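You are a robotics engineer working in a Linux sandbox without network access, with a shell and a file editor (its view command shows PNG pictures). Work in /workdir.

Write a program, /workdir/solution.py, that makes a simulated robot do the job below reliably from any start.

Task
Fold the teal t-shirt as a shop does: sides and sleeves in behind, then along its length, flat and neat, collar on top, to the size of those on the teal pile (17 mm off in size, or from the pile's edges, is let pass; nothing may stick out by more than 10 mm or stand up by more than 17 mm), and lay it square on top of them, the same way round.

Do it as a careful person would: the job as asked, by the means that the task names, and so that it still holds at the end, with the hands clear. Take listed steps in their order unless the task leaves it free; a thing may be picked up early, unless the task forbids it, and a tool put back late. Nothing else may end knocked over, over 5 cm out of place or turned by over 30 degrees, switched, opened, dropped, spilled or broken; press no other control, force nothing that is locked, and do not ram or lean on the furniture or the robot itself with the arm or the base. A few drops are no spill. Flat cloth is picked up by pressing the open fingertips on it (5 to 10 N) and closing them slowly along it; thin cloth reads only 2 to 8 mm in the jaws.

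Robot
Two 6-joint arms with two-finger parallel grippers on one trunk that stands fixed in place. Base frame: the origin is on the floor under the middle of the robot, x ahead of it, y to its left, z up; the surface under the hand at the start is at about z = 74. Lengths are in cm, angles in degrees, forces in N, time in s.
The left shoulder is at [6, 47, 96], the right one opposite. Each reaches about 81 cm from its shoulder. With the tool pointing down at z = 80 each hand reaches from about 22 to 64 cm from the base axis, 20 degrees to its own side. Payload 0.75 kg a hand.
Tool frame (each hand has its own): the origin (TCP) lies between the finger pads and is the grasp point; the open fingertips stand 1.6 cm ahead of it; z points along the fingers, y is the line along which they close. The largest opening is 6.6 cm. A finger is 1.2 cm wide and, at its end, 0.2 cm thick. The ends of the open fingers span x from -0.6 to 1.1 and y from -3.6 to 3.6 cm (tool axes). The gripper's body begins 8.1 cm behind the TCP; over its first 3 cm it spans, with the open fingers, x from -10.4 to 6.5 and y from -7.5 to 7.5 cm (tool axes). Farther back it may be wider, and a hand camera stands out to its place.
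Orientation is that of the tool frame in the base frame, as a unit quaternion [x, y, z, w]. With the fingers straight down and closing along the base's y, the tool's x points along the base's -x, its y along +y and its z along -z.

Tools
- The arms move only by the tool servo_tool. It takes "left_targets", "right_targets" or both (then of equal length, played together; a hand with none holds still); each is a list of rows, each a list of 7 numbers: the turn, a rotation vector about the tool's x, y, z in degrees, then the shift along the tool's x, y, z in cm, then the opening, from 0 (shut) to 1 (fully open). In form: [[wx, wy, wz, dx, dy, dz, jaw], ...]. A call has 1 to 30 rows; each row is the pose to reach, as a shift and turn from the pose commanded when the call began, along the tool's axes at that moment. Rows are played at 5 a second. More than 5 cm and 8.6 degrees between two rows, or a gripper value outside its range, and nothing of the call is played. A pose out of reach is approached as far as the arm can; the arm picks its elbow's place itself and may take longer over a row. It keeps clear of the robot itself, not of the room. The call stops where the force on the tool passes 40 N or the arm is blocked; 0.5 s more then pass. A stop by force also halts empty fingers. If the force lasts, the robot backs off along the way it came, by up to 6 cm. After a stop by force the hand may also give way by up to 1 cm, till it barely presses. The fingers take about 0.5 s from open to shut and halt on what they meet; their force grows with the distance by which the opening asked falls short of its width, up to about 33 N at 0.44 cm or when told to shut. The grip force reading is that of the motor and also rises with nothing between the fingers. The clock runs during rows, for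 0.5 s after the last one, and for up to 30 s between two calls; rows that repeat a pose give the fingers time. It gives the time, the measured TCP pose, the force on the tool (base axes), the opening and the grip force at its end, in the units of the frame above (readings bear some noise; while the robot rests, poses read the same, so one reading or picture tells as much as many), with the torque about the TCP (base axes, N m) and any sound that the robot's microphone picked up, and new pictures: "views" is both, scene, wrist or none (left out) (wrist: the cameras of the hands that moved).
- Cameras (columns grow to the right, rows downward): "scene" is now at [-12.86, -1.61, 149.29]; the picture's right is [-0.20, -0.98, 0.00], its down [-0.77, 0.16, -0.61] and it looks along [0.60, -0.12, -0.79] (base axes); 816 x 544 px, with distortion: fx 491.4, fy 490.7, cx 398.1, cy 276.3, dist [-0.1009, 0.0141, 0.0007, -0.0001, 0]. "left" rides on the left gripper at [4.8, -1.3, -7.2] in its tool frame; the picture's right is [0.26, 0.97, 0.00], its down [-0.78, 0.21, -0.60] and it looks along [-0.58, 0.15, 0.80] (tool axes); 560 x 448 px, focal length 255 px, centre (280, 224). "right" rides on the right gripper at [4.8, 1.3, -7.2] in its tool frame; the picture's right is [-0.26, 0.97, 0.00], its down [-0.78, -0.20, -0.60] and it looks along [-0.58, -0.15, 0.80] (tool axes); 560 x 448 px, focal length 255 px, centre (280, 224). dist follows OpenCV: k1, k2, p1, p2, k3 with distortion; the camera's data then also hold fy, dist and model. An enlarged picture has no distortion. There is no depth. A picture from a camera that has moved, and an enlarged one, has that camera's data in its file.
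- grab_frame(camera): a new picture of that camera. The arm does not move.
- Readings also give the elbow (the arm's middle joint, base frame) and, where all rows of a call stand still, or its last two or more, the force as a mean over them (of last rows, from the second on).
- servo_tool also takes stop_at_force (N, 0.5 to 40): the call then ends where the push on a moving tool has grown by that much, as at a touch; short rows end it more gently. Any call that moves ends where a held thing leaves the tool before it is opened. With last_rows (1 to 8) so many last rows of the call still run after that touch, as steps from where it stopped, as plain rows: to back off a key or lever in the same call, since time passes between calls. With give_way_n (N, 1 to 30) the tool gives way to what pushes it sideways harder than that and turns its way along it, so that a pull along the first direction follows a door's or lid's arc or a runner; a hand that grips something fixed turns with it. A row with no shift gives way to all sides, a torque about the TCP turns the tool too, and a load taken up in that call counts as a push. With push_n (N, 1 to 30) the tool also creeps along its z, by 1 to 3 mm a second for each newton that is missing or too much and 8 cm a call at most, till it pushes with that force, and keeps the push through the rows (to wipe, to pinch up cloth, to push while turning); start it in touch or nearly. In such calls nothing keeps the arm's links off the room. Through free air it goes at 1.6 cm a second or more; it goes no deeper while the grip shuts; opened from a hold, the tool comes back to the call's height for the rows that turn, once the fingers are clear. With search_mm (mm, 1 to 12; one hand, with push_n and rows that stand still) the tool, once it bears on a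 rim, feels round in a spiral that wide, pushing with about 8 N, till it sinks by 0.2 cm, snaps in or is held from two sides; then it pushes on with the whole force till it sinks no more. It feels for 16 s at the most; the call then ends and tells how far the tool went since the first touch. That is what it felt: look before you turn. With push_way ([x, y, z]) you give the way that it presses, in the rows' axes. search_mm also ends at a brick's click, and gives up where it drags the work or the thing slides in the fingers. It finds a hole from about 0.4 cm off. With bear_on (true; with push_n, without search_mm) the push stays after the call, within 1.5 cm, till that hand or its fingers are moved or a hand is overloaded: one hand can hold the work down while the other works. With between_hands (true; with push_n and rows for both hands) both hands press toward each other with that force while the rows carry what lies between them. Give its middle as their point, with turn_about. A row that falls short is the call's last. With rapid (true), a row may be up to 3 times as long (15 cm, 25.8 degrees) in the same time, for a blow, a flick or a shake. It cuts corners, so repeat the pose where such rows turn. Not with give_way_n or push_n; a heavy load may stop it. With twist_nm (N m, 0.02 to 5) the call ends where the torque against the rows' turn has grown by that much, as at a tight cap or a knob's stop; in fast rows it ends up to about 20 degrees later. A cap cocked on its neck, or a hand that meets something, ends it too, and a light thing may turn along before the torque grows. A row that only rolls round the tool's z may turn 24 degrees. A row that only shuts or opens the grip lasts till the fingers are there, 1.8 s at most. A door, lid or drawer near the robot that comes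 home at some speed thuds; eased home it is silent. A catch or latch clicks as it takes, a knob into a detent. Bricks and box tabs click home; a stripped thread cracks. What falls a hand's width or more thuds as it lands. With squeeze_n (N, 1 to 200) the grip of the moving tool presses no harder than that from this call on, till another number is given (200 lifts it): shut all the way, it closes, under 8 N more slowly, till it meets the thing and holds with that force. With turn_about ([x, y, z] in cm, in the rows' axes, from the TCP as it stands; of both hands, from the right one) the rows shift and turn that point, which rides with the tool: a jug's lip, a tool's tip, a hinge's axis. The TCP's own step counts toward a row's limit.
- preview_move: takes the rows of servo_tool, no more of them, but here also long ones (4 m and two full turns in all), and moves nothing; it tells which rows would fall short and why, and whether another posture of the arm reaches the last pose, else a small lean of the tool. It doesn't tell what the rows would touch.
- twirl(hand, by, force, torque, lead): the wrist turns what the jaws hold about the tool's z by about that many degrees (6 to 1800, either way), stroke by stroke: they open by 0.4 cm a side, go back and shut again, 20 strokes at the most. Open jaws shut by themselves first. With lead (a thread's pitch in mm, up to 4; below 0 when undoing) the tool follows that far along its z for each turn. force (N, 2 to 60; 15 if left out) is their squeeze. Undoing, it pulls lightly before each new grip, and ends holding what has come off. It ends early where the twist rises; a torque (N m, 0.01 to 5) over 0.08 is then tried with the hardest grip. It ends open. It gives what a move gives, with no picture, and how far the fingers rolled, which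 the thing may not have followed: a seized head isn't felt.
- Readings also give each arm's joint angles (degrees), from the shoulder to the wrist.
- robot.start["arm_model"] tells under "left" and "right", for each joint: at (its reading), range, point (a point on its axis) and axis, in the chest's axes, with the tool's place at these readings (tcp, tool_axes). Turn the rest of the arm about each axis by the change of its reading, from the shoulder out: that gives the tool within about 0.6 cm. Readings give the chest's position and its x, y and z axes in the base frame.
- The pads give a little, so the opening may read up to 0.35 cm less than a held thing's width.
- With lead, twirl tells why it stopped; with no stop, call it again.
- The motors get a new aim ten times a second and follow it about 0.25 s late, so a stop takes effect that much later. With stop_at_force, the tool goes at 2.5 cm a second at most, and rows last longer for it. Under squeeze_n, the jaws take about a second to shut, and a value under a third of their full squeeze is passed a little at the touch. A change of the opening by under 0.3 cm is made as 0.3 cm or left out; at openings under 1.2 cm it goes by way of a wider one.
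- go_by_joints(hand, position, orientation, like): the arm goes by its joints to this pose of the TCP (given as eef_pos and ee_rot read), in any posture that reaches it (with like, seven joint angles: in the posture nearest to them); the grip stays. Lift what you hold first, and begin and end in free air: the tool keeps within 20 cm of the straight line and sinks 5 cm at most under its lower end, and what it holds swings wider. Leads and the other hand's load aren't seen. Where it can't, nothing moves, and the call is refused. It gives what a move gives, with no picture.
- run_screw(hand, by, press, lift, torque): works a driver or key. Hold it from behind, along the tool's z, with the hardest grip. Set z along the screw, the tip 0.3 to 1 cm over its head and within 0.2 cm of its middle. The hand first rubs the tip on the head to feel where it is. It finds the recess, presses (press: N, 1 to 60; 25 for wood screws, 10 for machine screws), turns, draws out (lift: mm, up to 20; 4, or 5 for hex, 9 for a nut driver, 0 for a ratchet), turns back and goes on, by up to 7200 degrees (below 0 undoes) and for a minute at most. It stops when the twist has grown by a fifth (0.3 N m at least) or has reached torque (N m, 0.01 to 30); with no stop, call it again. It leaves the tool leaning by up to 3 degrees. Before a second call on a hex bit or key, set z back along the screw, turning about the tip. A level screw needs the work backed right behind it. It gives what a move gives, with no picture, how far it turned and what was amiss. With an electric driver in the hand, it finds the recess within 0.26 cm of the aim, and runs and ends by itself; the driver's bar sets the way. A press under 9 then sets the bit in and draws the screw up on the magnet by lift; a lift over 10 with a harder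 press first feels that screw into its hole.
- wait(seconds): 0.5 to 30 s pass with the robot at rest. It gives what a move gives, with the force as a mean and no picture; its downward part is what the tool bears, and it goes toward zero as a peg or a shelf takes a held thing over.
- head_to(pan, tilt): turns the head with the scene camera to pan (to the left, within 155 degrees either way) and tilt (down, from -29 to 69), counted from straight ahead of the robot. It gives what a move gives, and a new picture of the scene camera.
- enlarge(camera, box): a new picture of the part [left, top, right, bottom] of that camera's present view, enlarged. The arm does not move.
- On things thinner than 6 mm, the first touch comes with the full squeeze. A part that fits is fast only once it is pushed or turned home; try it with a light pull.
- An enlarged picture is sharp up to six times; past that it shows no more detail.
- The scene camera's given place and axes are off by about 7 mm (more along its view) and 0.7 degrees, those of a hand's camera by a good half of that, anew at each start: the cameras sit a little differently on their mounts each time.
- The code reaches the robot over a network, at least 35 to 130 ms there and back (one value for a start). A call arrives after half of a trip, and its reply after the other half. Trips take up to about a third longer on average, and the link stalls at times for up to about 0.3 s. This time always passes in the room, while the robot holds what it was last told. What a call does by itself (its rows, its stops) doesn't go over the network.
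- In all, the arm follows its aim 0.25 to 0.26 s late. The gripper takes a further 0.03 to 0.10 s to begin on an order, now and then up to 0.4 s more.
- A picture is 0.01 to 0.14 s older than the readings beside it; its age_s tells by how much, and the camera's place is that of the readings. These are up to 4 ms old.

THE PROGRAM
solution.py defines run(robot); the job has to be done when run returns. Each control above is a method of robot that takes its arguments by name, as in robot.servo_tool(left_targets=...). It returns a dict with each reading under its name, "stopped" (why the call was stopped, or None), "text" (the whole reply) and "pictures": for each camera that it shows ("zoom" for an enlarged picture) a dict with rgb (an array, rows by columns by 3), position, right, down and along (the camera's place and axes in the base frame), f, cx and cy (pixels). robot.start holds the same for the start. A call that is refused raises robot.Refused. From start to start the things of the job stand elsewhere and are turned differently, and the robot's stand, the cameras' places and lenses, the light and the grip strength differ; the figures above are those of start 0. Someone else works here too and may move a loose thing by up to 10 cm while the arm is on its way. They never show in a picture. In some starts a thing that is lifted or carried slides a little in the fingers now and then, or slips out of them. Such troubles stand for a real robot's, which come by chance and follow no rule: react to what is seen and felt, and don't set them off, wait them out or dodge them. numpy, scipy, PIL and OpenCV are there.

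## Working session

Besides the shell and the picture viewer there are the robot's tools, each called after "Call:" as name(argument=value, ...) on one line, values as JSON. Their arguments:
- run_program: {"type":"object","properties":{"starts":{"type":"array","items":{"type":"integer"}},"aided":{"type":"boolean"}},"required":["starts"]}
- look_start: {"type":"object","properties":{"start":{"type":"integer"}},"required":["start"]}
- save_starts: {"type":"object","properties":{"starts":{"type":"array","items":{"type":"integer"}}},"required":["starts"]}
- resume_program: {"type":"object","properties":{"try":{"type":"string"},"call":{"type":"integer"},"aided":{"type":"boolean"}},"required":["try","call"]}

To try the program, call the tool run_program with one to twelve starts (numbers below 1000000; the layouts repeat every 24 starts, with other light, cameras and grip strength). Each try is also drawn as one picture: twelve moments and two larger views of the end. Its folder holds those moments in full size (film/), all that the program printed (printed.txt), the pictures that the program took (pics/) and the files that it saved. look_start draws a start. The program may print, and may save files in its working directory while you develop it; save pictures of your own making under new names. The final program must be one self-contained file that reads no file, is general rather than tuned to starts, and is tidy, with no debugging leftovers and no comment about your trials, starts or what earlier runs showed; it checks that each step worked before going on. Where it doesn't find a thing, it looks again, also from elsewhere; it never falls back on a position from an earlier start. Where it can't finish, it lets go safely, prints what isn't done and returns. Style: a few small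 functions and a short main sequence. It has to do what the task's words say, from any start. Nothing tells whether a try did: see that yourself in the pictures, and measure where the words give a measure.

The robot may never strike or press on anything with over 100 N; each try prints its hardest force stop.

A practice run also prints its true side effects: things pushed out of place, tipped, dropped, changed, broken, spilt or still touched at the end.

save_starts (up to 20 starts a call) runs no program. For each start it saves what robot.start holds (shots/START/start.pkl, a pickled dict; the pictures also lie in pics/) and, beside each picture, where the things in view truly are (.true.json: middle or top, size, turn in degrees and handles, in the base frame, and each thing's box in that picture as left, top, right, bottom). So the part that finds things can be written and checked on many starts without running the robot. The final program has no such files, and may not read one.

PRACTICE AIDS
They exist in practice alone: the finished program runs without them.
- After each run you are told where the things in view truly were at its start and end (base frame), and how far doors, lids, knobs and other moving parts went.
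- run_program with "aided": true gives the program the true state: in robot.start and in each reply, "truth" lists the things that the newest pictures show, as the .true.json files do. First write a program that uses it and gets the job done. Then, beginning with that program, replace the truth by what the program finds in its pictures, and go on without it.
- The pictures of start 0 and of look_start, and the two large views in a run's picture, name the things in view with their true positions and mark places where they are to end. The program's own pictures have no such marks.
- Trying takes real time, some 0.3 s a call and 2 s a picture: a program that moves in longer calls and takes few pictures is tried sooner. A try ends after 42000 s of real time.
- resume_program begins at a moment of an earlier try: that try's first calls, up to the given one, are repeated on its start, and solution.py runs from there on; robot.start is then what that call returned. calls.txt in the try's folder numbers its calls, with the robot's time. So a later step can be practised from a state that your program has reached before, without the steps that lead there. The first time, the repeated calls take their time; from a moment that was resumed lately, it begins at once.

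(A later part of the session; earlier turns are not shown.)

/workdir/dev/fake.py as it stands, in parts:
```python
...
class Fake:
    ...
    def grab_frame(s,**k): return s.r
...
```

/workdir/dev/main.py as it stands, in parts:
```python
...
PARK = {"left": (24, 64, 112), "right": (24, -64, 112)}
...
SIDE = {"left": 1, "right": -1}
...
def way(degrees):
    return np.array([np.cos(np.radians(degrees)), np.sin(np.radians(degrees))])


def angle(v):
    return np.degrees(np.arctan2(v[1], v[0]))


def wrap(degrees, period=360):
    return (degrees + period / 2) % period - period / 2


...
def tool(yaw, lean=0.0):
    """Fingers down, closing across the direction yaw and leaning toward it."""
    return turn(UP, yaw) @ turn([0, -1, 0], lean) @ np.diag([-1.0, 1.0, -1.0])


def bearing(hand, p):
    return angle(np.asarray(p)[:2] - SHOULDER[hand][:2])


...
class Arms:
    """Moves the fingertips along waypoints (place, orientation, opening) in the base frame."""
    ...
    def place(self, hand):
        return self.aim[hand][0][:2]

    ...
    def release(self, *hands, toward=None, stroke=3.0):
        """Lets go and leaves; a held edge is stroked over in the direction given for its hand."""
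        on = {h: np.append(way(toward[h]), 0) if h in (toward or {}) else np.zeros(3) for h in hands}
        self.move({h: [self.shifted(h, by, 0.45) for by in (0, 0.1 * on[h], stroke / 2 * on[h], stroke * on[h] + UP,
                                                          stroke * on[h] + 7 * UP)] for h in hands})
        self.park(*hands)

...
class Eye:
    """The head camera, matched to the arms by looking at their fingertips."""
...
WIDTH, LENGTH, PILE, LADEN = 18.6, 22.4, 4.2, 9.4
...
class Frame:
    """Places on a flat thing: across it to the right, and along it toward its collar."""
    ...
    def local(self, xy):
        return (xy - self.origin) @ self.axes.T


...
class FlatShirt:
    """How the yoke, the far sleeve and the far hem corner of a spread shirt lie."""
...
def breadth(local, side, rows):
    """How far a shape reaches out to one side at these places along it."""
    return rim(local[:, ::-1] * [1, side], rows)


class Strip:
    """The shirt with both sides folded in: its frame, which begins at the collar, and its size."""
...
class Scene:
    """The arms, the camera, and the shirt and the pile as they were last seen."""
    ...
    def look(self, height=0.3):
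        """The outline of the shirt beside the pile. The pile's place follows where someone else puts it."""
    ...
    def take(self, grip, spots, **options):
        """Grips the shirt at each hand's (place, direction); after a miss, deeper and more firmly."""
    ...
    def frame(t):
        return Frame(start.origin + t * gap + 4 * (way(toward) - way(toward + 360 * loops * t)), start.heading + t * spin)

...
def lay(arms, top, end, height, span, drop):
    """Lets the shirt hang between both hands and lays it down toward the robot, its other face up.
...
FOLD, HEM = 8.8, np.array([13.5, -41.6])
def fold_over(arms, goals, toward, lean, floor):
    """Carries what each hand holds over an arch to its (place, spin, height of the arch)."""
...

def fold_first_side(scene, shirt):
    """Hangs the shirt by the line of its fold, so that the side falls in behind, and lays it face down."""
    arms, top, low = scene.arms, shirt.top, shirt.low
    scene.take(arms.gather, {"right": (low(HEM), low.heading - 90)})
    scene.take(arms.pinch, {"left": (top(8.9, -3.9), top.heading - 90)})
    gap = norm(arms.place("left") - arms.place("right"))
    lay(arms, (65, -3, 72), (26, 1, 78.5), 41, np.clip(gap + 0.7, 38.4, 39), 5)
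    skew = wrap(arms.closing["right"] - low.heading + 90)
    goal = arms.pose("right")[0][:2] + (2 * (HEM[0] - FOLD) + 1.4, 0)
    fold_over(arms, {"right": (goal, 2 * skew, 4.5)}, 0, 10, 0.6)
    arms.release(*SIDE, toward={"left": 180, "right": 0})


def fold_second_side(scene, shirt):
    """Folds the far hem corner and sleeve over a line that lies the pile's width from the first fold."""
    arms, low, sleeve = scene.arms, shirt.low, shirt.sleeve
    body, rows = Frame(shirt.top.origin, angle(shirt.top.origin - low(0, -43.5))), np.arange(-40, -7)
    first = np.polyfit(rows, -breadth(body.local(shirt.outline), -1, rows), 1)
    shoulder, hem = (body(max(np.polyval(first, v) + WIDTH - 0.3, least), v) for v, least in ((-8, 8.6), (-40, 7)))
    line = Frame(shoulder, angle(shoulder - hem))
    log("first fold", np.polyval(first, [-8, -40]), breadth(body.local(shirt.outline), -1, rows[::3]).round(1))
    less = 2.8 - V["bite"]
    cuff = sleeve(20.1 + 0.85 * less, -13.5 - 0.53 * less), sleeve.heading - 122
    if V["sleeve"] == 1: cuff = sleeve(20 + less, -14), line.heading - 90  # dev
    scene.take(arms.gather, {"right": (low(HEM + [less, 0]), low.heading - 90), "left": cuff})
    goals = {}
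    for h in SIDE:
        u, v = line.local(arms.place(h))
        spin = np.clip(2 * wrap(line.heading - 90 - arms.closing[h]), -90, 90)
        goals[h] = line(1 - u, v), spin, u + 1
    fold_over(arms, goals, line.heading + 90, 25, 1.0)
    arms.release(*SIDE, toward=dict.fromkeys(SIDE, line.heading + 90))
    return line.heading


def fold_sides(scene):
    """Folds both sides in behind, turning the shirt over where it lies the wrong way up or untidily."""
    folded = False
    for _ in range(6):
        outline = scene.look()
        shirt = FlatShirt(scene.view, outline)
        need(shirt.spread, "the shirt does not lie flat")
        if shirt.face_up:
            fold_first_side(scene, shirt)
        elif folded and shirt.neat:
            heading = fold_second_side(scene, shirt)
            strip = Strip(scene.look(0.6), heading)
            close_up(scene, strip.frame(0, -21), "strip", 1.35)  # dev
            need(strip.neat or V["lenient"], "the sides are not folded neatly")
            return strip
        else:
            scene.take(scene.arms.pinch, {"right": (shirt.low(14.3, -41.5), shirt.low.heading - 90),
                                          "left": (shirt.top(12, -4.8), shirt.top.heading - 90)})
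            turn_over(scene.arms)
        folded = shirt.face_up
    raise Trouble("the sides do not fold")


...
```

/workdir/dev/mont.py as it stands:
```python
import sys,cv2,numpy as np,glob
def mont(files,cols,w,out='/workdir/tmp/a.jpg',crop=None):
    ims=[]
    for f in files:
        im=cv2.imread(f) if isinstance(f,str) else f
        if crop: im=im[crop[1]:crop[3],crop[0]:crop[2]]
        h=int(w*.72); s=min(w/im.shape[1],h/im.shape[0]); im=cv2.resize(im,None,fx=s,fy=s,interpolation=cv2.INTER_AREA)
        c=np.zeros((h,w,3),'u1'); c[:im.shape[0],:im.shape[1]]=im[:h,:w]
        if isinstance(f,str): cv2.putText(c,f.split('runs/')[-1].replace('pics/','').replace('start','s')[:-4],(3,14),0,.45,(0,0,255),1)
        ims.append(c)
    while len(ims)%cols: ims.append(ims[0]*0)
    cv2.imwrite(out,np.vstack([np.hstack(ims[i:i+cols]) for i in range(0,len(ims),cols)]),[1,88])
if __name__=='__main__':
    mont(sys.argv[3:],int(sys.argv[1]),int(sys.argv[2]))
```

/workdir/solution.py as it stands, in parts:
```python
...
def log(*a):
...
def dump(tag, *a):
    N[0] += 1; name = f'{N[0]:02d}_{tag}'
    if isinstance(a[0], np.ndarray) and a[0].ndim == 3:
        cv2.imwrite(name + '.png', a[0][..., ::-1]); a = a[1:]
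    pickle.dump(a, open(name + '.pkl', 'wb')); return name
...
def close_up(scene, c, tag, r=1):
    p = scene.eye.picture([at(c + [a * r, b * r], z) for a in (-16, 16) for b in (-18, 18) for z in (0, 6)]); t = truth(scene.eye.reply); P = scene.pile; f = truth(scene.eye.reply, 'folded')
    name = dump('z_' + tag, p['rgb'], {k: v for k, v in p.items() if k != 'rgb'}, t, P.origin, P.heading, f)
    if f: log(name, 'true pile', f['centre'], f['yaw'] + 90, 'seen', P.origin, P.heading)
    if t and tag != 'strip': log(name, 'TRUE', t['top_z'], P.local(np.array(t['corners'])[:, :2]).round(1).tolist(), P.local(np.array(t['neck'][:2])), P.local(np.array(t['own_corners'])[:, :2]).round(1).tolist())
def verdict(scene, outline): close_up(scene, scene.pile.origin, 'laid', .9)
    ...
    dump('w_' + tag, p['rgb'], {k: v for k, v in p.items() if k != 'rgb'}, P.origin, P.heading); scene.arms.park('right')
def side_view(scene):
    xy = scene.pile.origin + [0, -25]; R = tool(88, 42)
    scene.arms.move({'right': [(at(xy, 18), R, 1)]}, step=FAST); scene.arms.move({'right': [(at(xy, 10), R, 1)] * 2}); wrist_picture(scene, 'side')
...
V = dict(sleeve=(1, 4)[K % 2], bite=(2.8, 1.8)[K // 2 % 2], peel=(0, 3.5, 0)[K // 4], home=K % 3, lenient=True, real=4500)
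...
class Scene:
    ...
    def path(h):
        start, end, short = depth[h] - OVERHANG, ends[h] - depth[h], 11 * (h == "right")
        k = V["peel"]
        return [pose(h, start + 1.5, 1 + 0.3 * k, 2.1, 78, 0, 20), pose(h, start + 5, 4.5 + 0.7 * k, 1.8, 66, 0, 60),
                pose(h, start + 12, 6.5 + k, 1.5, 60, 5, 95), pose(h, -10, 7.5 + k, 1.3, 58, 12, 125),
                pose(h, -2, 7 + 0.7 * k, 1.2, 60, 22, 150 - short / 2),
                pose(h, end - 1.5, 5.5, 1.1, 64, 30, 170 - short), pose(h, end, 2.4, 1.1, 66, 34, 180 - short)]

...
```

View /workdir/tmp/a.jpg

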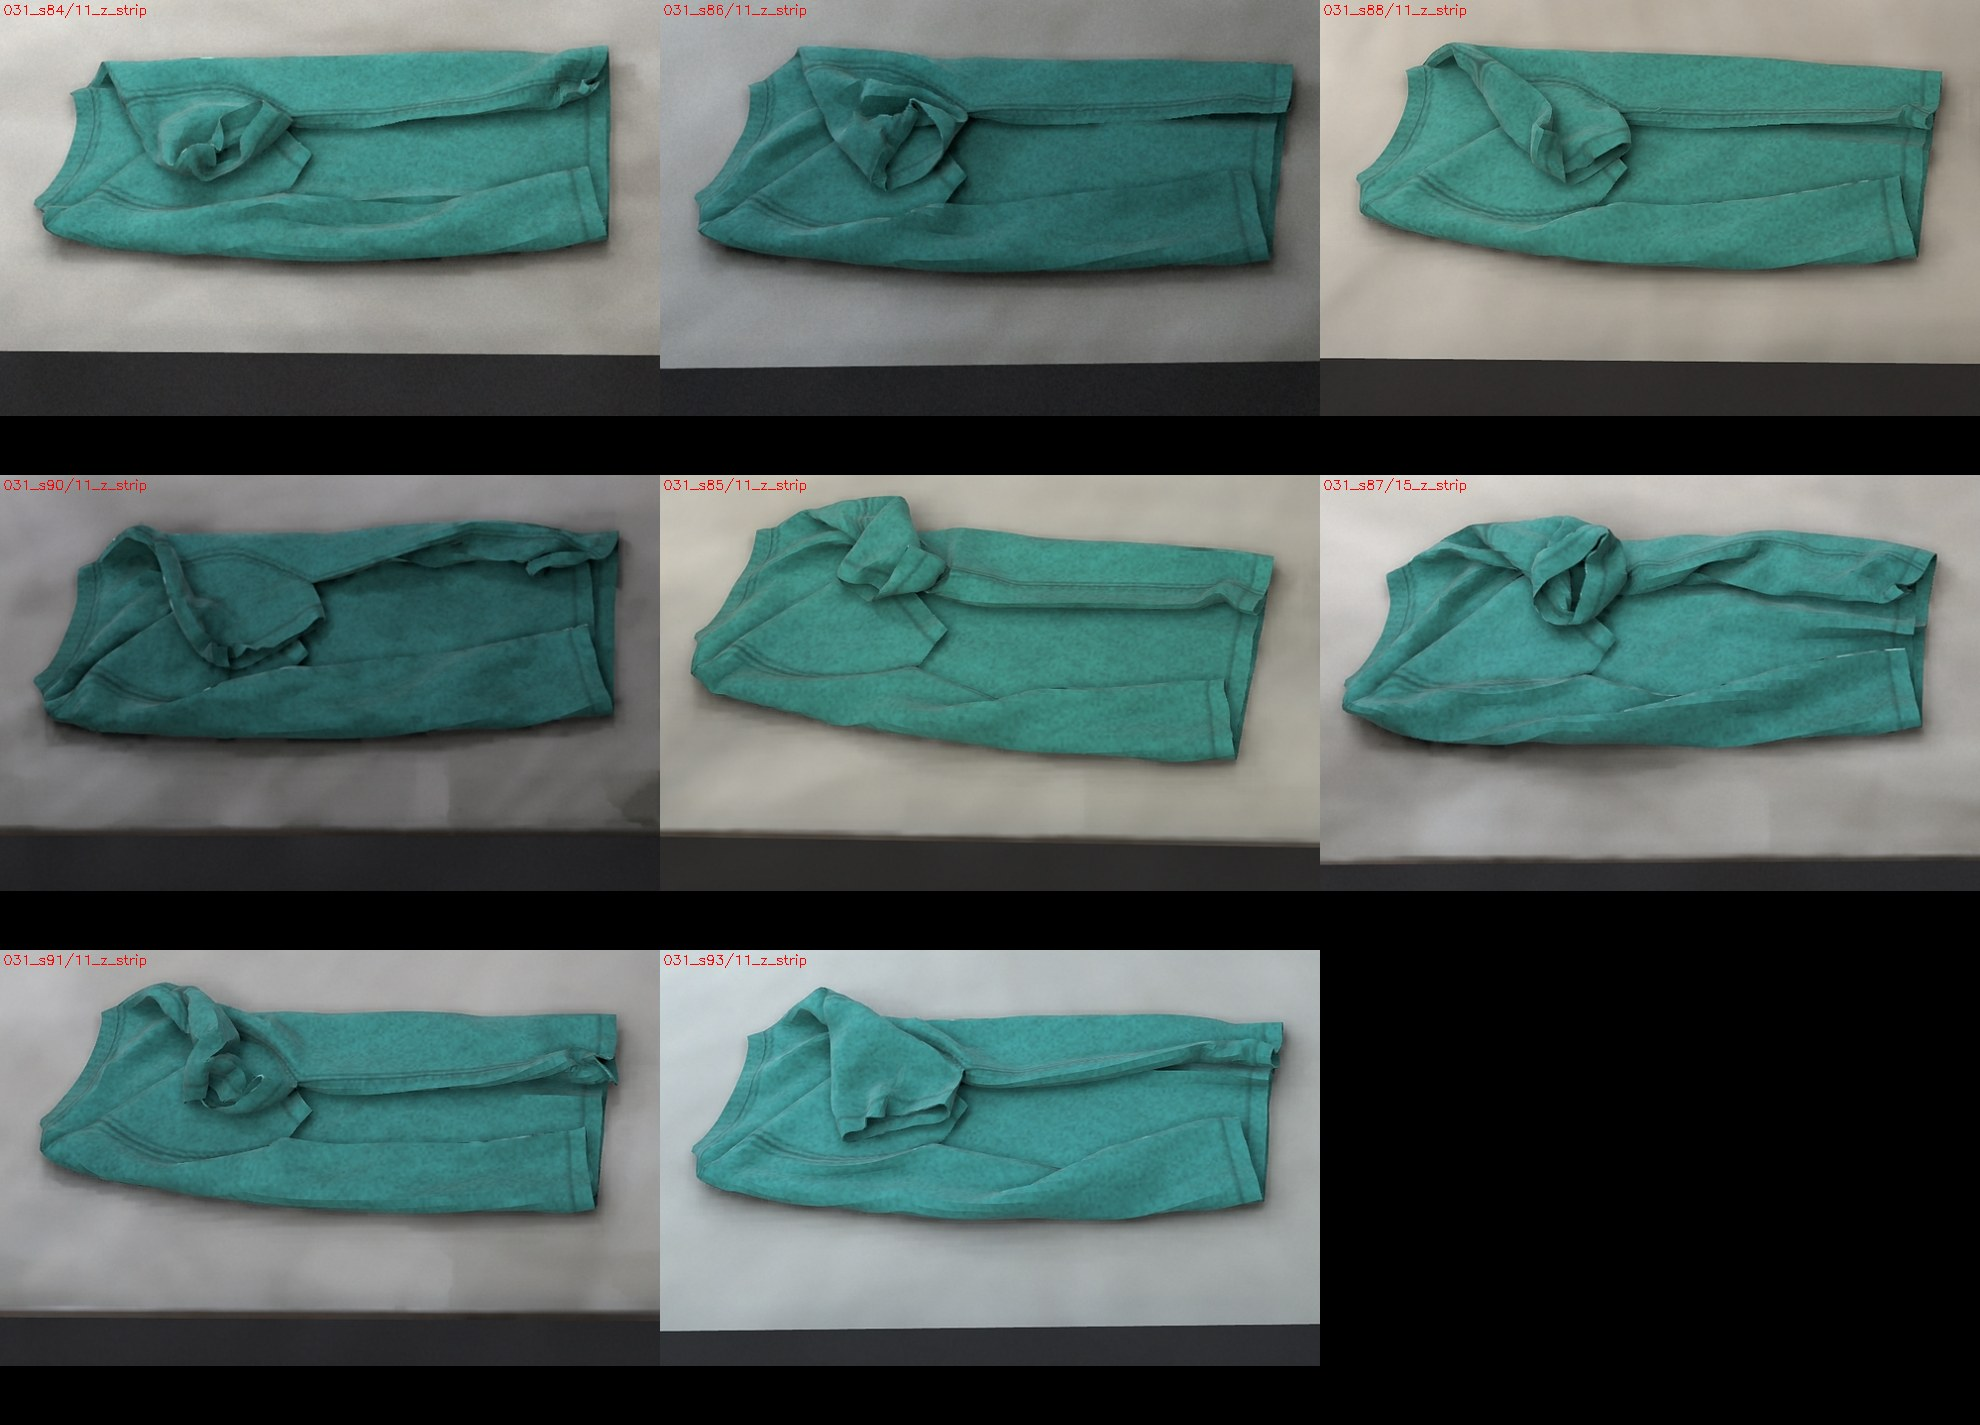

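```bash
cd /workdir; ls runs | sed 's/_start/ /' | awk '{a[$1]=a[$1]" "$2} END{for(k in a) print k, a[k]}' | sort; grep -n "SV" runs/015_start54/solution.py | head -3; for r in 012 013; do f=$(ls -d runs/${r}_*|head -1); grep -n -E "arm\(|sleeve\(|top\(2" $f/solution.py | cut -c1-260; done; python3 - <<'E'
import sys; sys.path.insert(0,'dev')
from mont import mont
import glob,cv2
f=sorted(glob.glob(f'runs/01[235]_start*/*z_strip.png'))
print(f)
mont(f[:24],4,500)
E
```

```text
002  1
004  0
005  0 24 48 72
006  0 1 10 11 16 17 2 3 4 5 7 8
007  0 1 10 11 2 3 4 5 6 7 8 9
008  3
009  4
010  24 25 26 27 28 29 30 31 32 33 34 35
011  0
012  0
013  36 37 38 39 40 41 42 43 44 45 46 47
014  0
015  50 51 52 53 54 55 56 57 58 59 60 61
016  0
017  0
018  54
019  54
020  54
021  54
022  54
023  54
024  54
025  54
026  54
027  62 63 64 65 66 67 68 69 70 71 73 74
028  10 13 15 19 20 21 22 23 3 6 7 9
029  10 16 17 19 2 21 3 9
030  10 16 17 19 2 21 3 9
031  84 85 86 87 88 89 90 91 92 93 94 95
5:K=START%12; SV=K%4; TV={3:0,4:0,0:0,6:0,2:1,5:1,9:1,1:1,7:2,8:2,10:2,11:2}[K]
102:    sleeve=[(arm(20.1,-13.5),arm.heading-122),(arm(20,-14),line.heading-90),(arm(20.1,-13.5),arm.heading-122),(arm(18.6,-16),line.heading-90)][SV]
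106:    if SV==2: arches['left']=4.5
96:    spots={'right':(low(16.3-2.8,-41.6),low.heading-90),'left':(arm(21.4,-11.3),arm.heading-122)}
['runs/013_start37/11_z_strip.png', 'runs/013_start39/13_z_strip.png', 'runs/013_start40/11_z_strip.png', 'runs/013_start42/13_z_strip.png', 'runs/013_start43/11_z_strip.png', 'runs/015_start50/12_z_strip.png', 'runs/015_start52/12_z_strip.png', 'runs/015_start54/12_z_strip.png', 'runs/015_start55/12_z_strip.png', 'runs/015_start56/12_z_strip.png', 'runs/015_start58/18_z_strip.png', 'runs/015_start61/12_z_strip.png']
```

View /workdir/tmp/a.jpg

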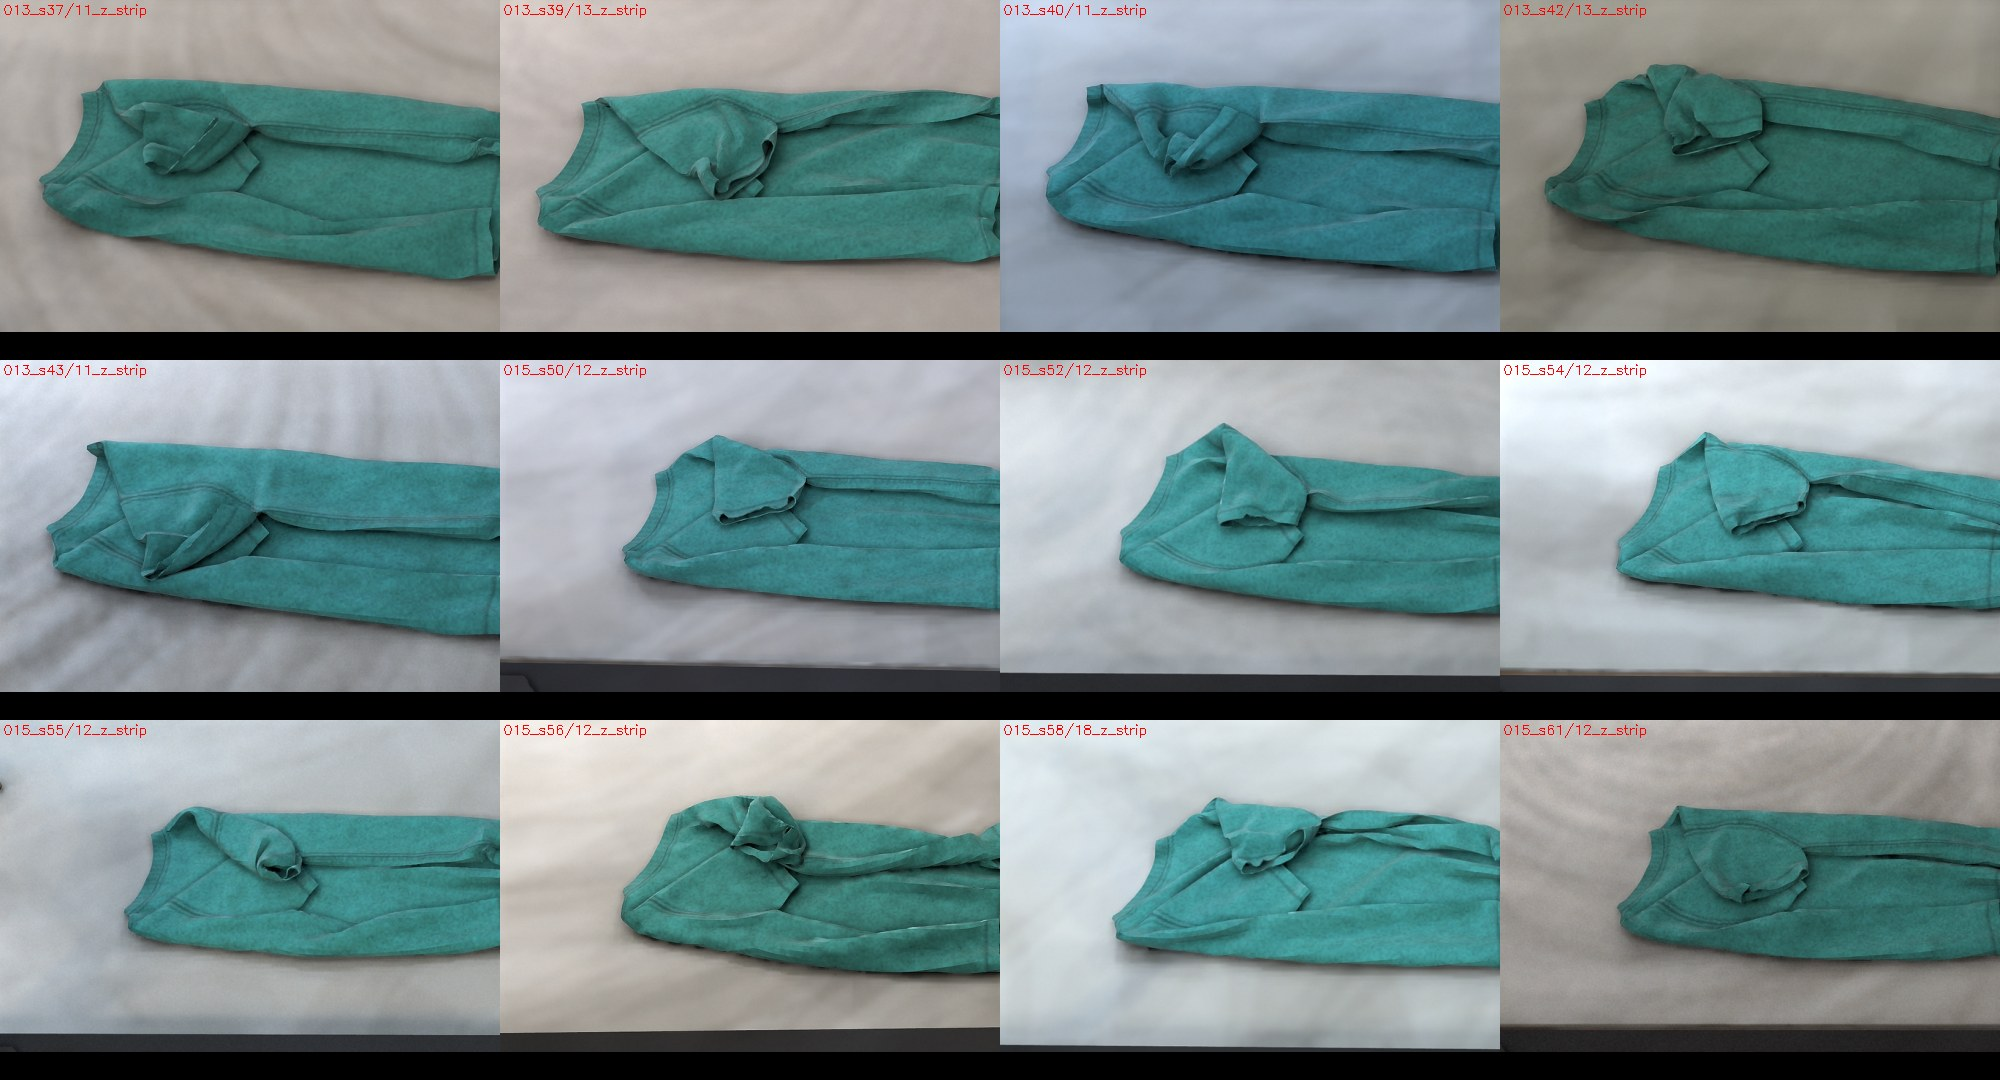

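```bash
cd /workdir; awk '$0 ~ / 13[3-9]\.| 14[0-2]\./' runs/031_start85/calls.txt | cut -c1-160; head -3 runs/031_start85/calls.txt | cut -c1-200; cat dev/build.py; cat dev/dry.py | head -80; grep -n -A14 "flat \[44.12" runs/031_start85/log.txt | cut -c1-260
```

```text
79 133.0 s servo_tool
80 136.4 s servo_tool
81 136.5 s enlarge
82 140.4 s servo_tool
83 141.6 s servo_tool
84 142.6 s servo_tool
1 2.2 s servo_tool
2 3.6 s head_to
3 6.4 s servo_tool
import sys,re
s=open('/workdir/dev/main.py').read()
if sys.argv[1:]==['final']:
    out=[l for l in s.split('\n') if not l.strip().startswith(('log(','dump(')) and not l.endswith('# dev')]
    s='\n'.join(out).replace(' or overdue(scene)','').replace(' or V["lenient"]','')
else:
    a=open('/workdir/dev/aids.txt').read().replace('exec(VARIANTS)',open('/workdir/dev/variants.txt').read())
    s=s.replace('class Trouble(',a+'\n\nclass Trouble(',1)
open('/workdir/solution.py','w').write(s); compile(s,'s','exec')
import sys,os,numpy as np,pickle,re,inspect,cv2,glob
n=int(sys.argv[1]); os.makedirs(f'/workdir/tmp/dry_start{n}',exist_ok=True); os.chdir(f'/workdir/tmp/dry_start{n}'); sys.path[:0]=['/workdir','/workdir/dev']
import solution as S,fake
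from solution import *
S.find_fingers=lambda p,t,R: (1,*project(p,t)); S.close_up=lambda *a:0; S.dump=lambda t,*a:t
SRC=sys.argv[3] if len(sys.argv)>3 else '015_start50'
def ld(k): f=glob.glob(f'/workdir/runs/{SRC}/??_{k}.pkl')[0]; return cv2.imread(f[:-3]+'png')[...,::-1],pickle.load(open(f,'rb'))[0]
FOLDED=np.array([(0,-1.15),(2.8,-.75),(4.95,0),(5.8,-.9),(8.85,-1.9),(9,-21.8),(0,-21.8)]); CAM=np.array([-12.,0,149])
r=fake.Fake(n%24); W={'pile':Frame((54.7,-14.6),-28) if n%2 else Frame((41.6,-35),20),'flat':0,'spread':0,'top':4.2}
rng=np.random.default_rng(n); push=S.slide
def slide(a,g,s,e,*q):
    F=push(a,g,s,e,*q); W['pile']=Frame(F.origin+rng.normal(0,.4,2),s.heading+(F.heading-s.heading)*.87+rng.normal(0,1)); return F
S.slide=slide
def views(eye):
    st=[f.function for f in inspect.stack()]; im=np.full((740,1360,3),180,'u1'); src=None; F=None
    if '__init__' in st: k='start'
    elif 'make_room' in st: k='cigar' if W.get('cig') else 'start'; W['cig']=1
    elif 'spread' in st: k=['held','diag'][W['spread']%2]; W['spread']+=1
    elif 'fold_sides' in st: k=['flip','oneside','strip'][min(W['flat'],2)]; W['flat']+=1
    else: k='strip'
    v,o=ld(k)
    if k=='strip' and 'fold_sides' not in st:
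        s=Strip(o,85); P=W['pile']; F=Frame(STATION(.3,-17-s.length),90)
        if 'draw_hem_onto_pile' in st: F=Frame(P(0,-45),P.heading+180)
        if 'fold_collar_over' in st: F=Frame(P(0,-S.OVERHANG),P.heading+180)
        o=F(s.local)
        if 'line_up' in st or 'draw_hem_onto_pile' in st or 'fold_collar_over' in st: im[filled(o)]=(40,130,125)
        else: W['top']=7.5
    else: m=filled(o,.5); im[m]=v[m]
    for z in np.linspace(0,W['top'],8):
        p=W['pile'](.94*(along(FOLDED,.2)[0]+[0,10.9])); im[filled(CAM[:2]+(p-CAM[:2])*74.7/(75-z))]=(40,130,125)
    eye.reply={}; yield im
S.Eye.views=views
def hook(name,top):
    f=getattr(S,name)
    def g(*a): r.box=W['pile']; r.top=top; f(*a); r.box=None
    setattr(S,name,g)
hook('draw_hem_onto_pile',4.5); hook('fold_collar_over',6.3); hook('pat_fold',6.3)
for h in SHOULDER: r.r[h+'_ft_force']=[0,0,9]
S.ATTEMPTS=1; S.run(r); L=open('log.txt').read().split('\n'); k=[i for i,l in enumerate(L) if sys.argv[2] in l][0]
print('\n'.join(re.sub(r' e\[.*?\]| [FT]\[.*?\]| g\d+','',l)[:170] for l in L[k:] if 'pile?' not in l))
86:[3237|136] flat [44.12 40.54] [85.82 68.47 83.19  0.98  1.    1.  ] [-8.13  0.76] face 0.052 umin -16.9 True False
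87-  t=140.4 | r [49.5 -0.8  8.6] e[ 0.  -0.1  0.6] lean16 F[-8 -7  0] T[-0.1   0.07  0.03] o4.80 g0
88-  t=141.6 | r [49.5 -0.8  2.4] e[0.4 0.3 1.1] lean16 F[2 2 2] T[-0.09  0.04  0.03] o4.80 g0
89-  t=142.6 | r [49.1 -1.1 -1. ] e[0.5 0.4 1.5] lean16 F[4 2 9] T[-0.08  0.27  0.06] o4.80 g0
90-  t=144.0 | r [46.4  0.2 -1. ] e[1.1 0.2 1.5] lean16 F[ 9  7 10] T[-0.1   0.07  0.05] o0.19 g33
91-  t=145.0 | r [47.2  0.1  3. ] e[-0.7 -0.5 -2.2] lean16 F[-2 -1 -3] T[ 0.09 -0.09  0.02] o0.19 g33
92-  t=148.1 | l [52.7 36.   8.3] e[ 0.  -0.1  0.7] lean0 F[0 0 2] T[-0.01  0.13  0.03] o4.61 g0
93-  t=149.2 | l [52.7 36.   2.1] e[ 0.2 -0.1  0.7] lean0 F[1 0 2] T[0.01 0.18 0.03] o4.61 g0
94-  t=150.3 | l [52.5 36.1 -0.9] e[ 0.5 -0.3  1.2] lean0 F[-2  1 10] T[0.08 0.46 0.  ] o4.62 g1
95-  t=155.9 | l [52.5 36.1 -0.9] e[ 0.5 -0.3  1.1] lean0 F[-1  0 12] T[0.01 0.1  0.  ] o0.40 g8
96-  t=156.9 | l [52.7 36.   2.8] e[-0.8  0.1 -1.7] lean0 F[ 0  0 -4] T[-0.05 -0.14 -0.02] o0.38 g7
97-[3849|157] span 38.4 36.305168084787105
98-  t=160.3 | l [76.9 33.5 41. ] e[-0.3 -0.1 -0.2] lean69 F[-10   2  -3] T[ 0.02  0.19 -0.03] o0.38 g8 | r [65. -3. 41.] e[-0.5  0.1  0.2] lean75 F[-8 -6 -2] T[-0.04  0.13 -0.04] o0.14 g33
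99-  t=164.7 | l [33.7 38.6  1.5] e[ 0.5 -0.1  0.5] lean13 F[ 1 -1  2] T[0.05 0.15 0.02] o0.38 g7 | r [26.   1.   1.5] e[0.3 0.4 0.9] lean3 F[1 2 2] T[-0.15 -0.05 -0.01] o0.14 g33
100-  t=166.7 | r [37.1  1.4  1.2] e[-0.2  0.   0.5] lean9 F[-7 -9  2] T[-0.1   0.01  0.  ] o0.14 g33
```

```bash
cd /workdir; cp dev/main.py dev/main_031.py; python3 - <<'E'
s=open('dev/main.py').read()
a=s.index('def fold_first_side'); b=s.index('def fold_sides')
s=s[:a]+'''def fold_first_side(scene, shirt):
    """Hangs the shirt by the line of its fold, so that the side falls in behind, and lays it face down."""
    arms, top, low, span = scene.arms, shirt.top, shirt.low, V["span"]
    scene.take(arms.gather, {"right": (low(HEM), low.heading - 90)})
    scene.take(arms.pinch, {"left": (top(8.9, -3.9), top.heading - 90)})
    lay(arms, (65, -3, 72), (26, 1, 78.5), 41, span, 5)
    skew = wrap(arms.closing["right"] - low.heading + 90)
    fold_over(arms, {"right": (arms.place("left") - span * way(93.5), 2 * skew, 4.5)}, 0, 10, 0.6)
    arms.release(*SIDE, toward={"left": 180, "right": 0})


def fold_second_side(scene, shirt):
    """Folds the far hem corner and sleeve over a line that lies the pile's width from the first fold."""
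    arms, low, sleeve = scene.arms, shirt.low, shirt.sleeve
    body, rows = Frame(shirt.top.origin, angle(shirt.top.origin - low(0, -43.5))), np.arange(-40, -7)
    first = np.polyfit(rows, -breadth(body.local(shirt.outline), -1, rows), 1)
    shoulder, hem = (body(max(np.polyval(first, v) + WIDTH - 0.8, least), v) for v, least in ((-8, 8.3), (-40, 7)))
    line = Frame(shoulder, angle(shoulder - hem))
    log("first fold", np.polyval(first, [-8, -40]), breadth(body.local(shirt.outline), -1, rows[::3]).round(1))
    scene.take(arms.gather, {"right": (low(HEM + [V["less"], 0]), low.heading - 90),
                             "left": (sleeve(V["cuff"]), line.heading - 90 + V["out"])})
    goals = {}
    for h in SIDE:
        u, v = line.local(arms.place(h))
        spin = np.clip(2 * wrap(line.heading - 90 - arms.closing[h]), -90, 90)
        goals[h] = line(V["short"][h == "left"] - u, v - V["down"] * (h == "left")), spin, min(u + 1, V["arch"])
    close_up(scene, line(0, -12), "held", 1.0)  # dev
    fold_over(arms, goals, line.heading + 90, 25, 1.0)
    wrist_left(scene)  # dev
    arms.release(*SIDE, toward=dict.fromkeys(SIDE, line.heading + 90))
    return line.heading


'''+s[b:]
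open('dev/main.py','w').write(s)
a=open('dev/aids.txt').read()
a=a.replace("def side_view(","def wrist_left(scene):\n    dump('w_left', scene.arms.robot.grab_frame(camera='left')['pictures']['left']['rgb'])\ndef side_view(")
a=a.replace("if t and tag != 'strip': log(","if t and tag in ('strip', 'one'): log(name, 'top_z', t['top_z'])\n    elif t and tag != 'held': log(")
open('dev/aids.txt','w').write(a)
open('dev/variants.txt','w').write('''V = dict(span=39.5, less=0.5, cuff=(21.2, -12.2), out=0, short=(1, 1), down=0, arch=5.5, peel=3.5, home=0, lenient=True, real=9000)
Q = open('/workdir/dev/queue.txt').read().strip().split('\\n')
if 'dry' not in os.getcwd(): open('/workdir/dev/queue.txt', 'w').write('\\n'.join(Q[1:]))
V.update(eval('dict(' + Q[0] + ')'))
log('variant', V)
''')
open('dev/t_sides.txt','w').write('''

def restore(robot, src, look):
    error = pickle.load(open(f'/workdir/runs/{src}/02_start.pkl', 'rb'))[1]
    arms = Arms(robot)
    for h, offset in (("left", error[6:9]), ("right", error[9:])):
        arms.offset[h] = offset * [1, 1, 0]
        arms.aim[h] = np.array(PARK[h], float), tool(bearing(h, PARK[h])), 1
    scene = Scene.__new__(Scene)
    scene.arms, scene.eye, scene.height = arms, Eye(robot), PILE
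    scene.eye.error = error
    d = pickle.load(open(f'/workdir/runs/{src}/{look}.pkl', 'rb'))
    scene.shirt, scene.pile = d[0], Frame(d[2], d[3])
    line = [l for l in open(f'/workdir/runs/{src}/log.txt') if '] home' in l][0].split('home')[1].replace('[', ' ').replace(']', ' ').split()
    scene.home = Frame((float(line[0]), float(line[1])), float(line[2]))
    return scene


def run(robot):
    scene = restore(robot, '031_start85', '08_fold_sides')
    outline = scene.look()
    fold_first_side(scene, FlatShirt(scene.view, outline))
    outline = scene.look()
    shirt = FlatShirt(scene.view, outline)
    close_up(scene, shirt.top(0, -21), "one", 1.35)
    heading = fold_second_side(scene, shirt)
    strip = Strip(scene.look(0.6), heading)
    close_up(scene, strip.frame(0, -21), "strip", 1.35)
''')
E
cat > dev/queue.txt <<'E'
span=39.5
span=40.8, cuff=(22.4,-11.4), arch=7.5
E
python3 dev/build.py; python3 dev/dry.py 3 "span 39" 2>&1 | head -40; cat dev/t_sides.txt >> solution.py; python3 -c "
import pickle; print(pickle.load(open('/workdir/runs/031_start85/02_start.pkl','rb'))[1])"; grep "\] home" runs/031_start85/log.txt
```

```text
The shirt lies folded on the pile.
[3|125] span 39.5 38.373318781048376
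  t=128.5 | l [77.2 34.6 41. ] lean69 o0.30 | r [65. -3. 41.] lean75 o0.30 
  t=132.6 | l [33.9 39.7  1.5] lean13 o0.30 | r [26.   1.   1.5] lean3 o0.30 
  t=134.5 | r [36.3  0.3  1.2] lean10 o0.30 
  t=135.2 | r [36.3  0.3  1.2] lean10 o0.30 
  t=136.9 | l [30.9 39.7  8.5] lean13 o2.97 | r [39.3  0.3  8.2] lean8 o2.97 
  t=140.0 | l [24. 64. 38.] lean0 o6.60 | r [ 24. -64.  38.] lean0 o6.60 
[4|140] look fold_sides area 1134 top_z None
[4|140] flat [39.97 43.89] [88.34 92.64 86.85  0.98  0.95  1.  ] [ 0.32 -0.04] face 0.007 umin -9.3 True True
[4|140] first fold [-8.96 -9.54] [9.2 9.3 9.4 9.5 9.5 9.4 9.4 9.3 9.1 8.9 8.8]
  t=142.9 | r [55.   0.5  8.9] lean34 o4.80 | l [62.7 30.5  8.5] lean12 o4.80 
  t=144.0 | r [55.   0.5  2.7] lean34 o4.80 | l [62.7 30.5  2.3] lean12 o4.80 
  t=144.9 | r [55.   0.5  0.1] lean34 o4.80 | l [62.7 30.5 -0.1] lean12 o4.80 
  t=146.2 | r [52.4  2.2  0.1] lean34 o0.30 | l [60.2 30.4 -0.1] lean12 o0.30 
  t=147.1 | r [52.9  1.7  3. ] lean34 o0.30 | l [60.3 30.5  3. ] lean12 o0.30 
  t=150.0 | l [37.6 31.4  1.6] lean16 o0.30 | r [42.7  2.1  1.6] lean25 o0.30 
  t=150.7 | l [37.6 31.4  1.6] lean16 o0.30 | r [42.7  2.1  1.6] lean25 o0.30 
  t=152.4 | l [34.6 31.5  8.6] lean16 o2.97 | r [39.7  2.2  8.6] lean25 o2.97 
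  t=155.7 | l [24. 64. 38.] lean0 o6.60 | r [ 24. -64.  38.] lean0 o6.60 
[5|156] look fold_sides area 826 top_z None
[5|156] strip [41.63 43.81] [84.82 44.35 19.27  0.43] True [9.  9.5 9.7 9.9 9.8 9.8 9.9 9.9 9.8 9.7 9.5 9.2 9.1 9.1] [ 8.8 10.7  9.9  9.3  9.5  9.6  9.6  9.5  9.4  9.5  9
  t=158.8 | l [41.3 40.2  8.3] lean0 o3.30 | r [38.1  4.6  8.8] lean28 o3.30 
  t=159.9 | l [41.3 40.2  2.1] lean0 o3.30 | r [38.1  4.6  2.6] lean28 o3.30 
  t=160.8 | l [41.3 40.2  0. ] lean0 o3.30 | r [38.1  4.6  0.1] lean28 o3.30 
  t=162.3 | l [37.3 49.1  0. ] lean0 o3.30 | r [37.9 13.2  0.1] lean28 o3.30 
  t=163.4 | l [37.5 48.5  7. ] lean0 o3.30 | r [38.1 12.8  7.1] lean28 o3.30 
  t=166.5 | l [24. 64. 38.] lean0 o6.60 | r [ 24. -64.  38.] lean0 o6.60 
[5|166] strip [41.64 43.8 ] [84.82 44.35 19.27  0.42] True [9.  9.5 9.7 9.9 9.8 9.8 9.9 9.9 9.8 9.7 9.5 9.2 9.1 9.1] [ 8.8 10.7  9.9  9.3  9.5  9.6  9.6  9.5  9.4  9.5  9
[5|166] look line_up area 819 top_z None
[5|166] strip [37.26 51.89] [89.94 44.13 19.17  0.42] True [8.9 9.4 9.7 9.9 9.8 9.8 9.8 9.9 9.8 9.6 9.4 9.2 9.1 9. ] [ 8.9 10.6  9.8  9.2  9.4  9.5  9.5  9.4  9.3  9.4  9
[5|166] strip [41.64 43.8 ] [84.82 44.35 19.27  0.42] True [9.  9.5 9.7 9.9 9.8 9.8 9.9 9.9 9.8 9.7 9.5 9.2 9.1 9.1] [ 8.8 10.7  9.9  9.3  9.5  9.6  9.6  9.5  9.4  9.5  9
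[5|166] pile [ 42.83 -23.44] -88.6 off [-4.03 14.24] -0.4
  t=168.8 | r [ 42.8 -23.4  12.2] lean0 o6.60 
  t=169.9 | r [ 42.8 -23.4   6. ] lean0 o6.60 
  t=170.8 | r [ 42.8 -23.4   3.7] lean0 o6.60 
  t=172.1 | r [ 40.8 -16.2   3.6] lean0 o6.60 
  t=173.4 | r [38.7 -8.9  3.6] lean0 o6.60 
  t=174.5 | r [38.7 -8.9 10.6] lean0 o6.60 
  t=176.8 | r [ 24. -64.  38.] lean0 o6.60 
[-0.45310169 -0.31475518  0.94271296 -0.8457239   0.34215292 -0.2522437
  0.04375669 -0.28509471  0.05455095  0.03622749  0.11689187 -0.05064391]
[99|35] home [ 55.53 -23.62] -12.458244323730469 [-0.45 -0.31  0.94 -0.85  0.34 -0.25  0.04 -0.29  0.05  0.04  0.12 -0.05]
```

Call:
resume_program(try="031_start85", call=80, aided=true)

```text
start 85: the program ran to its end; ended at 195 s after 33 calls; force stops 0; side effects: te pile was pushed out of place; picture: runs/032_start85/film.png
truly, at the start (base frame, cm): teal t-shirt middle [50.0, 5.8, 76.2], its own corners (two of the hem, then the upper outer ends) [[44.5, 4.6, 74.3], [50.5, 6.2, 74.2], [51.8, -1.0, 74.1], [48.1, 17.9, 74.2]], the middle of its top edge [55.2, 8.2, 74.2], 22% lying open; folded teal t-shirt middle [55.5, -23.8, 77.1], turned -102.0 degrees; folded teal t-shirt middle [56.5, -24.0, 75.0], turned -105.0 degrees
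truly, at the end (base frame, cm): teal t-shirt middle [39.0, 21.1, 74.8], its own corners (two of the hem, then the upper outer ends) [[41.3, 0.0, 75.0], [35.2, -0.7, 74.7], [43.5, 29.6, 74.7], [36.6, 30.2, 76.8]], the middle of its top edge [41.3, 40.8, 74.5], 53% lying open
```

Call:
resume_program(try="031_start85", call=80, aided=true)

```text
start 85: the program ran to its end; ended at 195 s after 33 calls; force stops 0; side effects: te pile was pushed out of place; picture: runs/033_start85/film.png
truly, at the start (base frame, cm): teal t-shirt middle [50.0, 5.8, 76.2], its own corners (two of the hem, then the upper outer ends) [[44.5, 4.6, 74.3], [50.5, 6.2, 74.2], [51.8, -1.0, 74.1], [48.1, 17.9, 74.2]], the middle of its top edge [55.2, 8.2, 74.2], 22% lying open; folded teal t-shirt middle [55.5, -23.8, 77.1], turned -102.0 degrees; folded teal t-shirt middle [56.5, -24.0, 75.0], turned -105.0 degrees
truly, at the end (base frame, cm): teal t-shirt middle [39.9, 21.8, 74.8], its own corners (two of the hem, then the upper outer ends) [[44.4, -1.0, 75.4], [34.2, -0.1, 74.6], [43.4, 30.1, 74.6], [38.2, 30.3, 75.2]], the middle of its top edge [41.9, 41.6, 74.2], 55% lying open
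```

```bash
cd /workdir; cat > dev/v.sh <<'E'
f=""; for r in "$@"; do grep -hE "variant|flat|first fold|strip|top_z|MISS|TROUBLE" runs/$r*/log.txt | grep -v "look" | cut -c1-300; f="$f $(ls runs/$r*/*_z_one.png runs/$r*/*_z_held.png runs/$r*/*_w_left.png runs/$r*/*_z_strip.png | sort)"; done
python3 dev/mont.py 4 500 $f
E
bash dev/v.sh 032 033; grep -E "^  t=" runs/033_start85/log.txt | cut -c1-230 | sed -n 9,30p
```

```text
[0|0] variant {'span': 39.5, 'less': 0.5, 'cuff': (21.2, -12.2), 'out': 0, 'short': (1, 1), 'down': 0, 'arch': 5.5, 'peel': 3.5, 'home': 0, 'lenient': True, 'real': 9000}
[1713|0] flat [44.11 40.54] [85.8  69.17 82.66  0.98  0.97  1.  ] [-8.01  0.8 ] face 0.049 umin -16.9 True False
[2146|175] flat [42.14 41.49] [88.19 87.82 87.37  1.    0.95  1.  ] [-0.31  0.28] face 0.011 umin -10.4 True True
[2148|175] 03_z_one top_z 76.7
[2148|175] first fold [ -9.68 -10.13] [10.1 10.1 10.  10.  10.  10.   9.9  9.8  9.7  9.7  9.8]
[2302|194] strip [40.15 41.21] [87.21 42.56 18.46  0.27] True [8.8 9.  9.2 9.3 9.4 9.5 9.4 9.4 9.3 9.3 9.1 9.  8.9 8.6] [9.8 9.4 9.  9.  9.3 9.4 9.4 9.3 8.9 9.3 9.4 9.2 8.8 8.5]
[2304|194] 07_z_strip top_z 76.9
[0|0] variant {'span': 40.8, 'less': 0.5, 'cuff': (22.4, -11.4), 'out': 0, 'short': (1, 1), 'down': 0, 'arch': 7.5, 'peel': 3.5, 'home': 0, 'lenient': True, 'real': 9000}
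[28|0] flat [44.24 40.6 ] [85.57 68.48 83.54  1.    1.    1.  ] [-8.06  0.68] face 0.047 umin -16.9 True False
[793|174] flat [42.31 42.52] [86.28 88.04 86.1   0.98  1.    0.97] [0.64 0.6 ] face 0.008 umin -8.9 True True
[796|174] 03_z_one top_z 76.9
[796|174] first fold [-9.07 -8.92] [8.4 8.9 9.  9.1 9.  9.  9.  9.1 9.1 9.  9. ]
[1089|194] strip [41.69 42.33] [86.73 43.   19.69  0.48] True [ 9.3  9.6  9.3  9.8  9.9 10.3 10.1  9.9  9.8  9.9  9.9  9.9  9.9  9.5] [ 9.2  9.3  9.8  9.9  9.8  9.9  9.7  9.9 10.2 10.3 10.   9.8  9.6  9.1]
[1091|194] 07_z_strip top_z 77.2
  t=157.7 | l [52.6 36.1 -0.9] e[ 0.6 -0.2  1.1] lean0 F[ 1  1 12] T[0.03 0.18 0.01] o0.40 g8
  t=158.7 | l [52.8 36.   2.8] e[-0.8  0.2 -1.8] lean0 F[ 0  1 -3] T[-0.01 -0.17 -0.02] o0.38 g8
  t=162.1 | l [77.6 35.8 41. ] e[-0.3 -0.2 -0.1] lean70 F[-11   1  -3] T[ 0.05  0.1  -0.01] o0.38 g7 | r [65. -3. 41.] e[-0.5  0.2  0.4] lean75 F[-4 -3  0] T[-0.05  0.15  0.  ] o0.16 g34
  t=166.4 | l [34.1 41.   1.5] e[ 0.6 -0.2  0.5] lean13 F[1 0 2] T[ 0.   -0.05  0.01] o0.37 g7 | r [26.   1.   1.5] e[0.3 0.4 1. ] lean3 F[2 3 1] T[-0.1  -0.04  0.  ] o0.16 g33
  t=168.5 | r [36.6  0.3  1.2] e[-0.2  0.2  0.5] lean10 F[-7 -9  2] T[ 0.1  -0.09 -0.02] o0.16 g33
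  t=169.3 | r [36.8  0.   0.7] e[-0.1  0.2  0.6] lean10 F[-4 -6  1] T[-0.09  0.    0.04] o0.16 g33
  t=171.4 | l [31.1 41.   8.5] e[-0.5  0.  -0.7] lean13 F[ 2  0 -4] T[-0.01 -0.13  0.  ] o2.98 g0 | r [39.8  0.   7.7] e[-0.4 -0.3 -1.7] lean8 F[ 7 10 -2] T[-0.05  0.02  0.02] o2.96 g0
  t=174.5 | l [24. 64. 38.] e[-0.3 -0.1 -0.2] lean0 F[-3 -3 -4] T[ 0.06 -0.1   0.01] o6.58 g0 | r [ 24. -64.  38.] e[-0.2  0.2 -0.9] lean0 F[-2  2 -4] T[-0.05 -0.12  0.  ] o6.56 g0
  t=178.9 | r [56.3 -0.6  8.9] e[ 0.  -0.2  0.6] lean34 F[-8 -6  0] T[-0.05  0.08  0.04] o4.77 g0 | l [65.6 30.2  8.8] e[-0.3  0.2  0.3] lean26 F[-9  1  2] T[ 0.02  0.11 -0.07] o4.77 g0
  t=180.1 | r [56.3 -0.6  2.7] e[0.1 0.1 0.8] lean34 F[-2 -2  2] T[-0.1   0.11  0.05] o4.77 g0 | l [65.6 30.2  2.6] e[ 0.  -0.   0.3] lean26 F[-7  2  2] T[ 0.03  0.14 -0.08] o4.77 g0
  t=181.1 | r [56.1 -0.7 -0.7] e[0.2 0.2 1.4] lean34 F[-7 -5  7] T[-0.05  0.22  0.08] o4.77 g0 | l [65.5 30.2 -0.2] e[ 0.3 -0.1  1.5] lean26 F[-9  3 10] T[ 0.05  0.36 -0.09] o4.78 g0
  t=183.1 | r [53.5  1.1 -0.7] e[1.1 0.2 1.4] lean34 F[8 4 9] T[-0.04  0.02  0.01] o0.19 g33 | l [63.  29.4 -0.2] e[1.  0.1 1.3] lean26 F[10  0 10] T[ 0.04  0.09 -0.09] o0.18 g34
  t=184.1 | r [54.2  0.6  3. ] e[-0.5  0.1 -2. ] lean34 F[ 8  7 -4] T[ 0.07 -0.08 -0.04] o0.19 g33 | l [63.2 29.6  3. ] e[-0.3  0.1 -1.9] lean26 F[ 1  0 -2] T[-0.05 -0.13  0.09] o0.18 g33
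  t=188.0 | l [38.7 30.8  1.6] e[ 0.5 -0.   0.8] lean17 F[1 0 2] T[0.11 0.1  0.07] o0.18 g33 | r [45.1  1.   1.6] e[ 0.2 -0.2 -0.5] lean25 F[5 8 1] T[-0.08  0.04 -0.1 ] o0.19 g33
  t=188.8 | l [38.2 30.8  0.8] e[ 0.6 -0.2  0.7] lean17 F[1 0 2] T[0.11 0.13 0.1 ] o0.18 g33 | r [44.8  1.2  2.1] e[ 0.2 -0.4 -1.1] lean25 F[ 5  5 -1] T[ 0.1  -0.05 -0.02] o0.19 g33
  t=190.9 | l [35.2 30.9  7.8] e[-0.3  0.4 -0.8] lean17 F[ 0  1 -4] T[-0.09 -0.13  0.  ] o2.98 g0 | r [41.9  1.4  9.1] e[-0.3 -0.6 -2.1] lean25 F[ 0 -1 -3] T[ 0.07 -0.02  0.07] o2.99 g0
  t=194.5 | l [24. 64. 38.] e[-0.1 -0.2 -0.2] lean0 F[-2 -3 -3] T[ 0.12 -0.11 -0.01] o6.58 g0 | r [ 24. -64.  38.] e[-0.1 -0.  -0.4] lean0 F[-2  3 -4] T[-0.09 -0.06 -0.04] o6.59 g0
```

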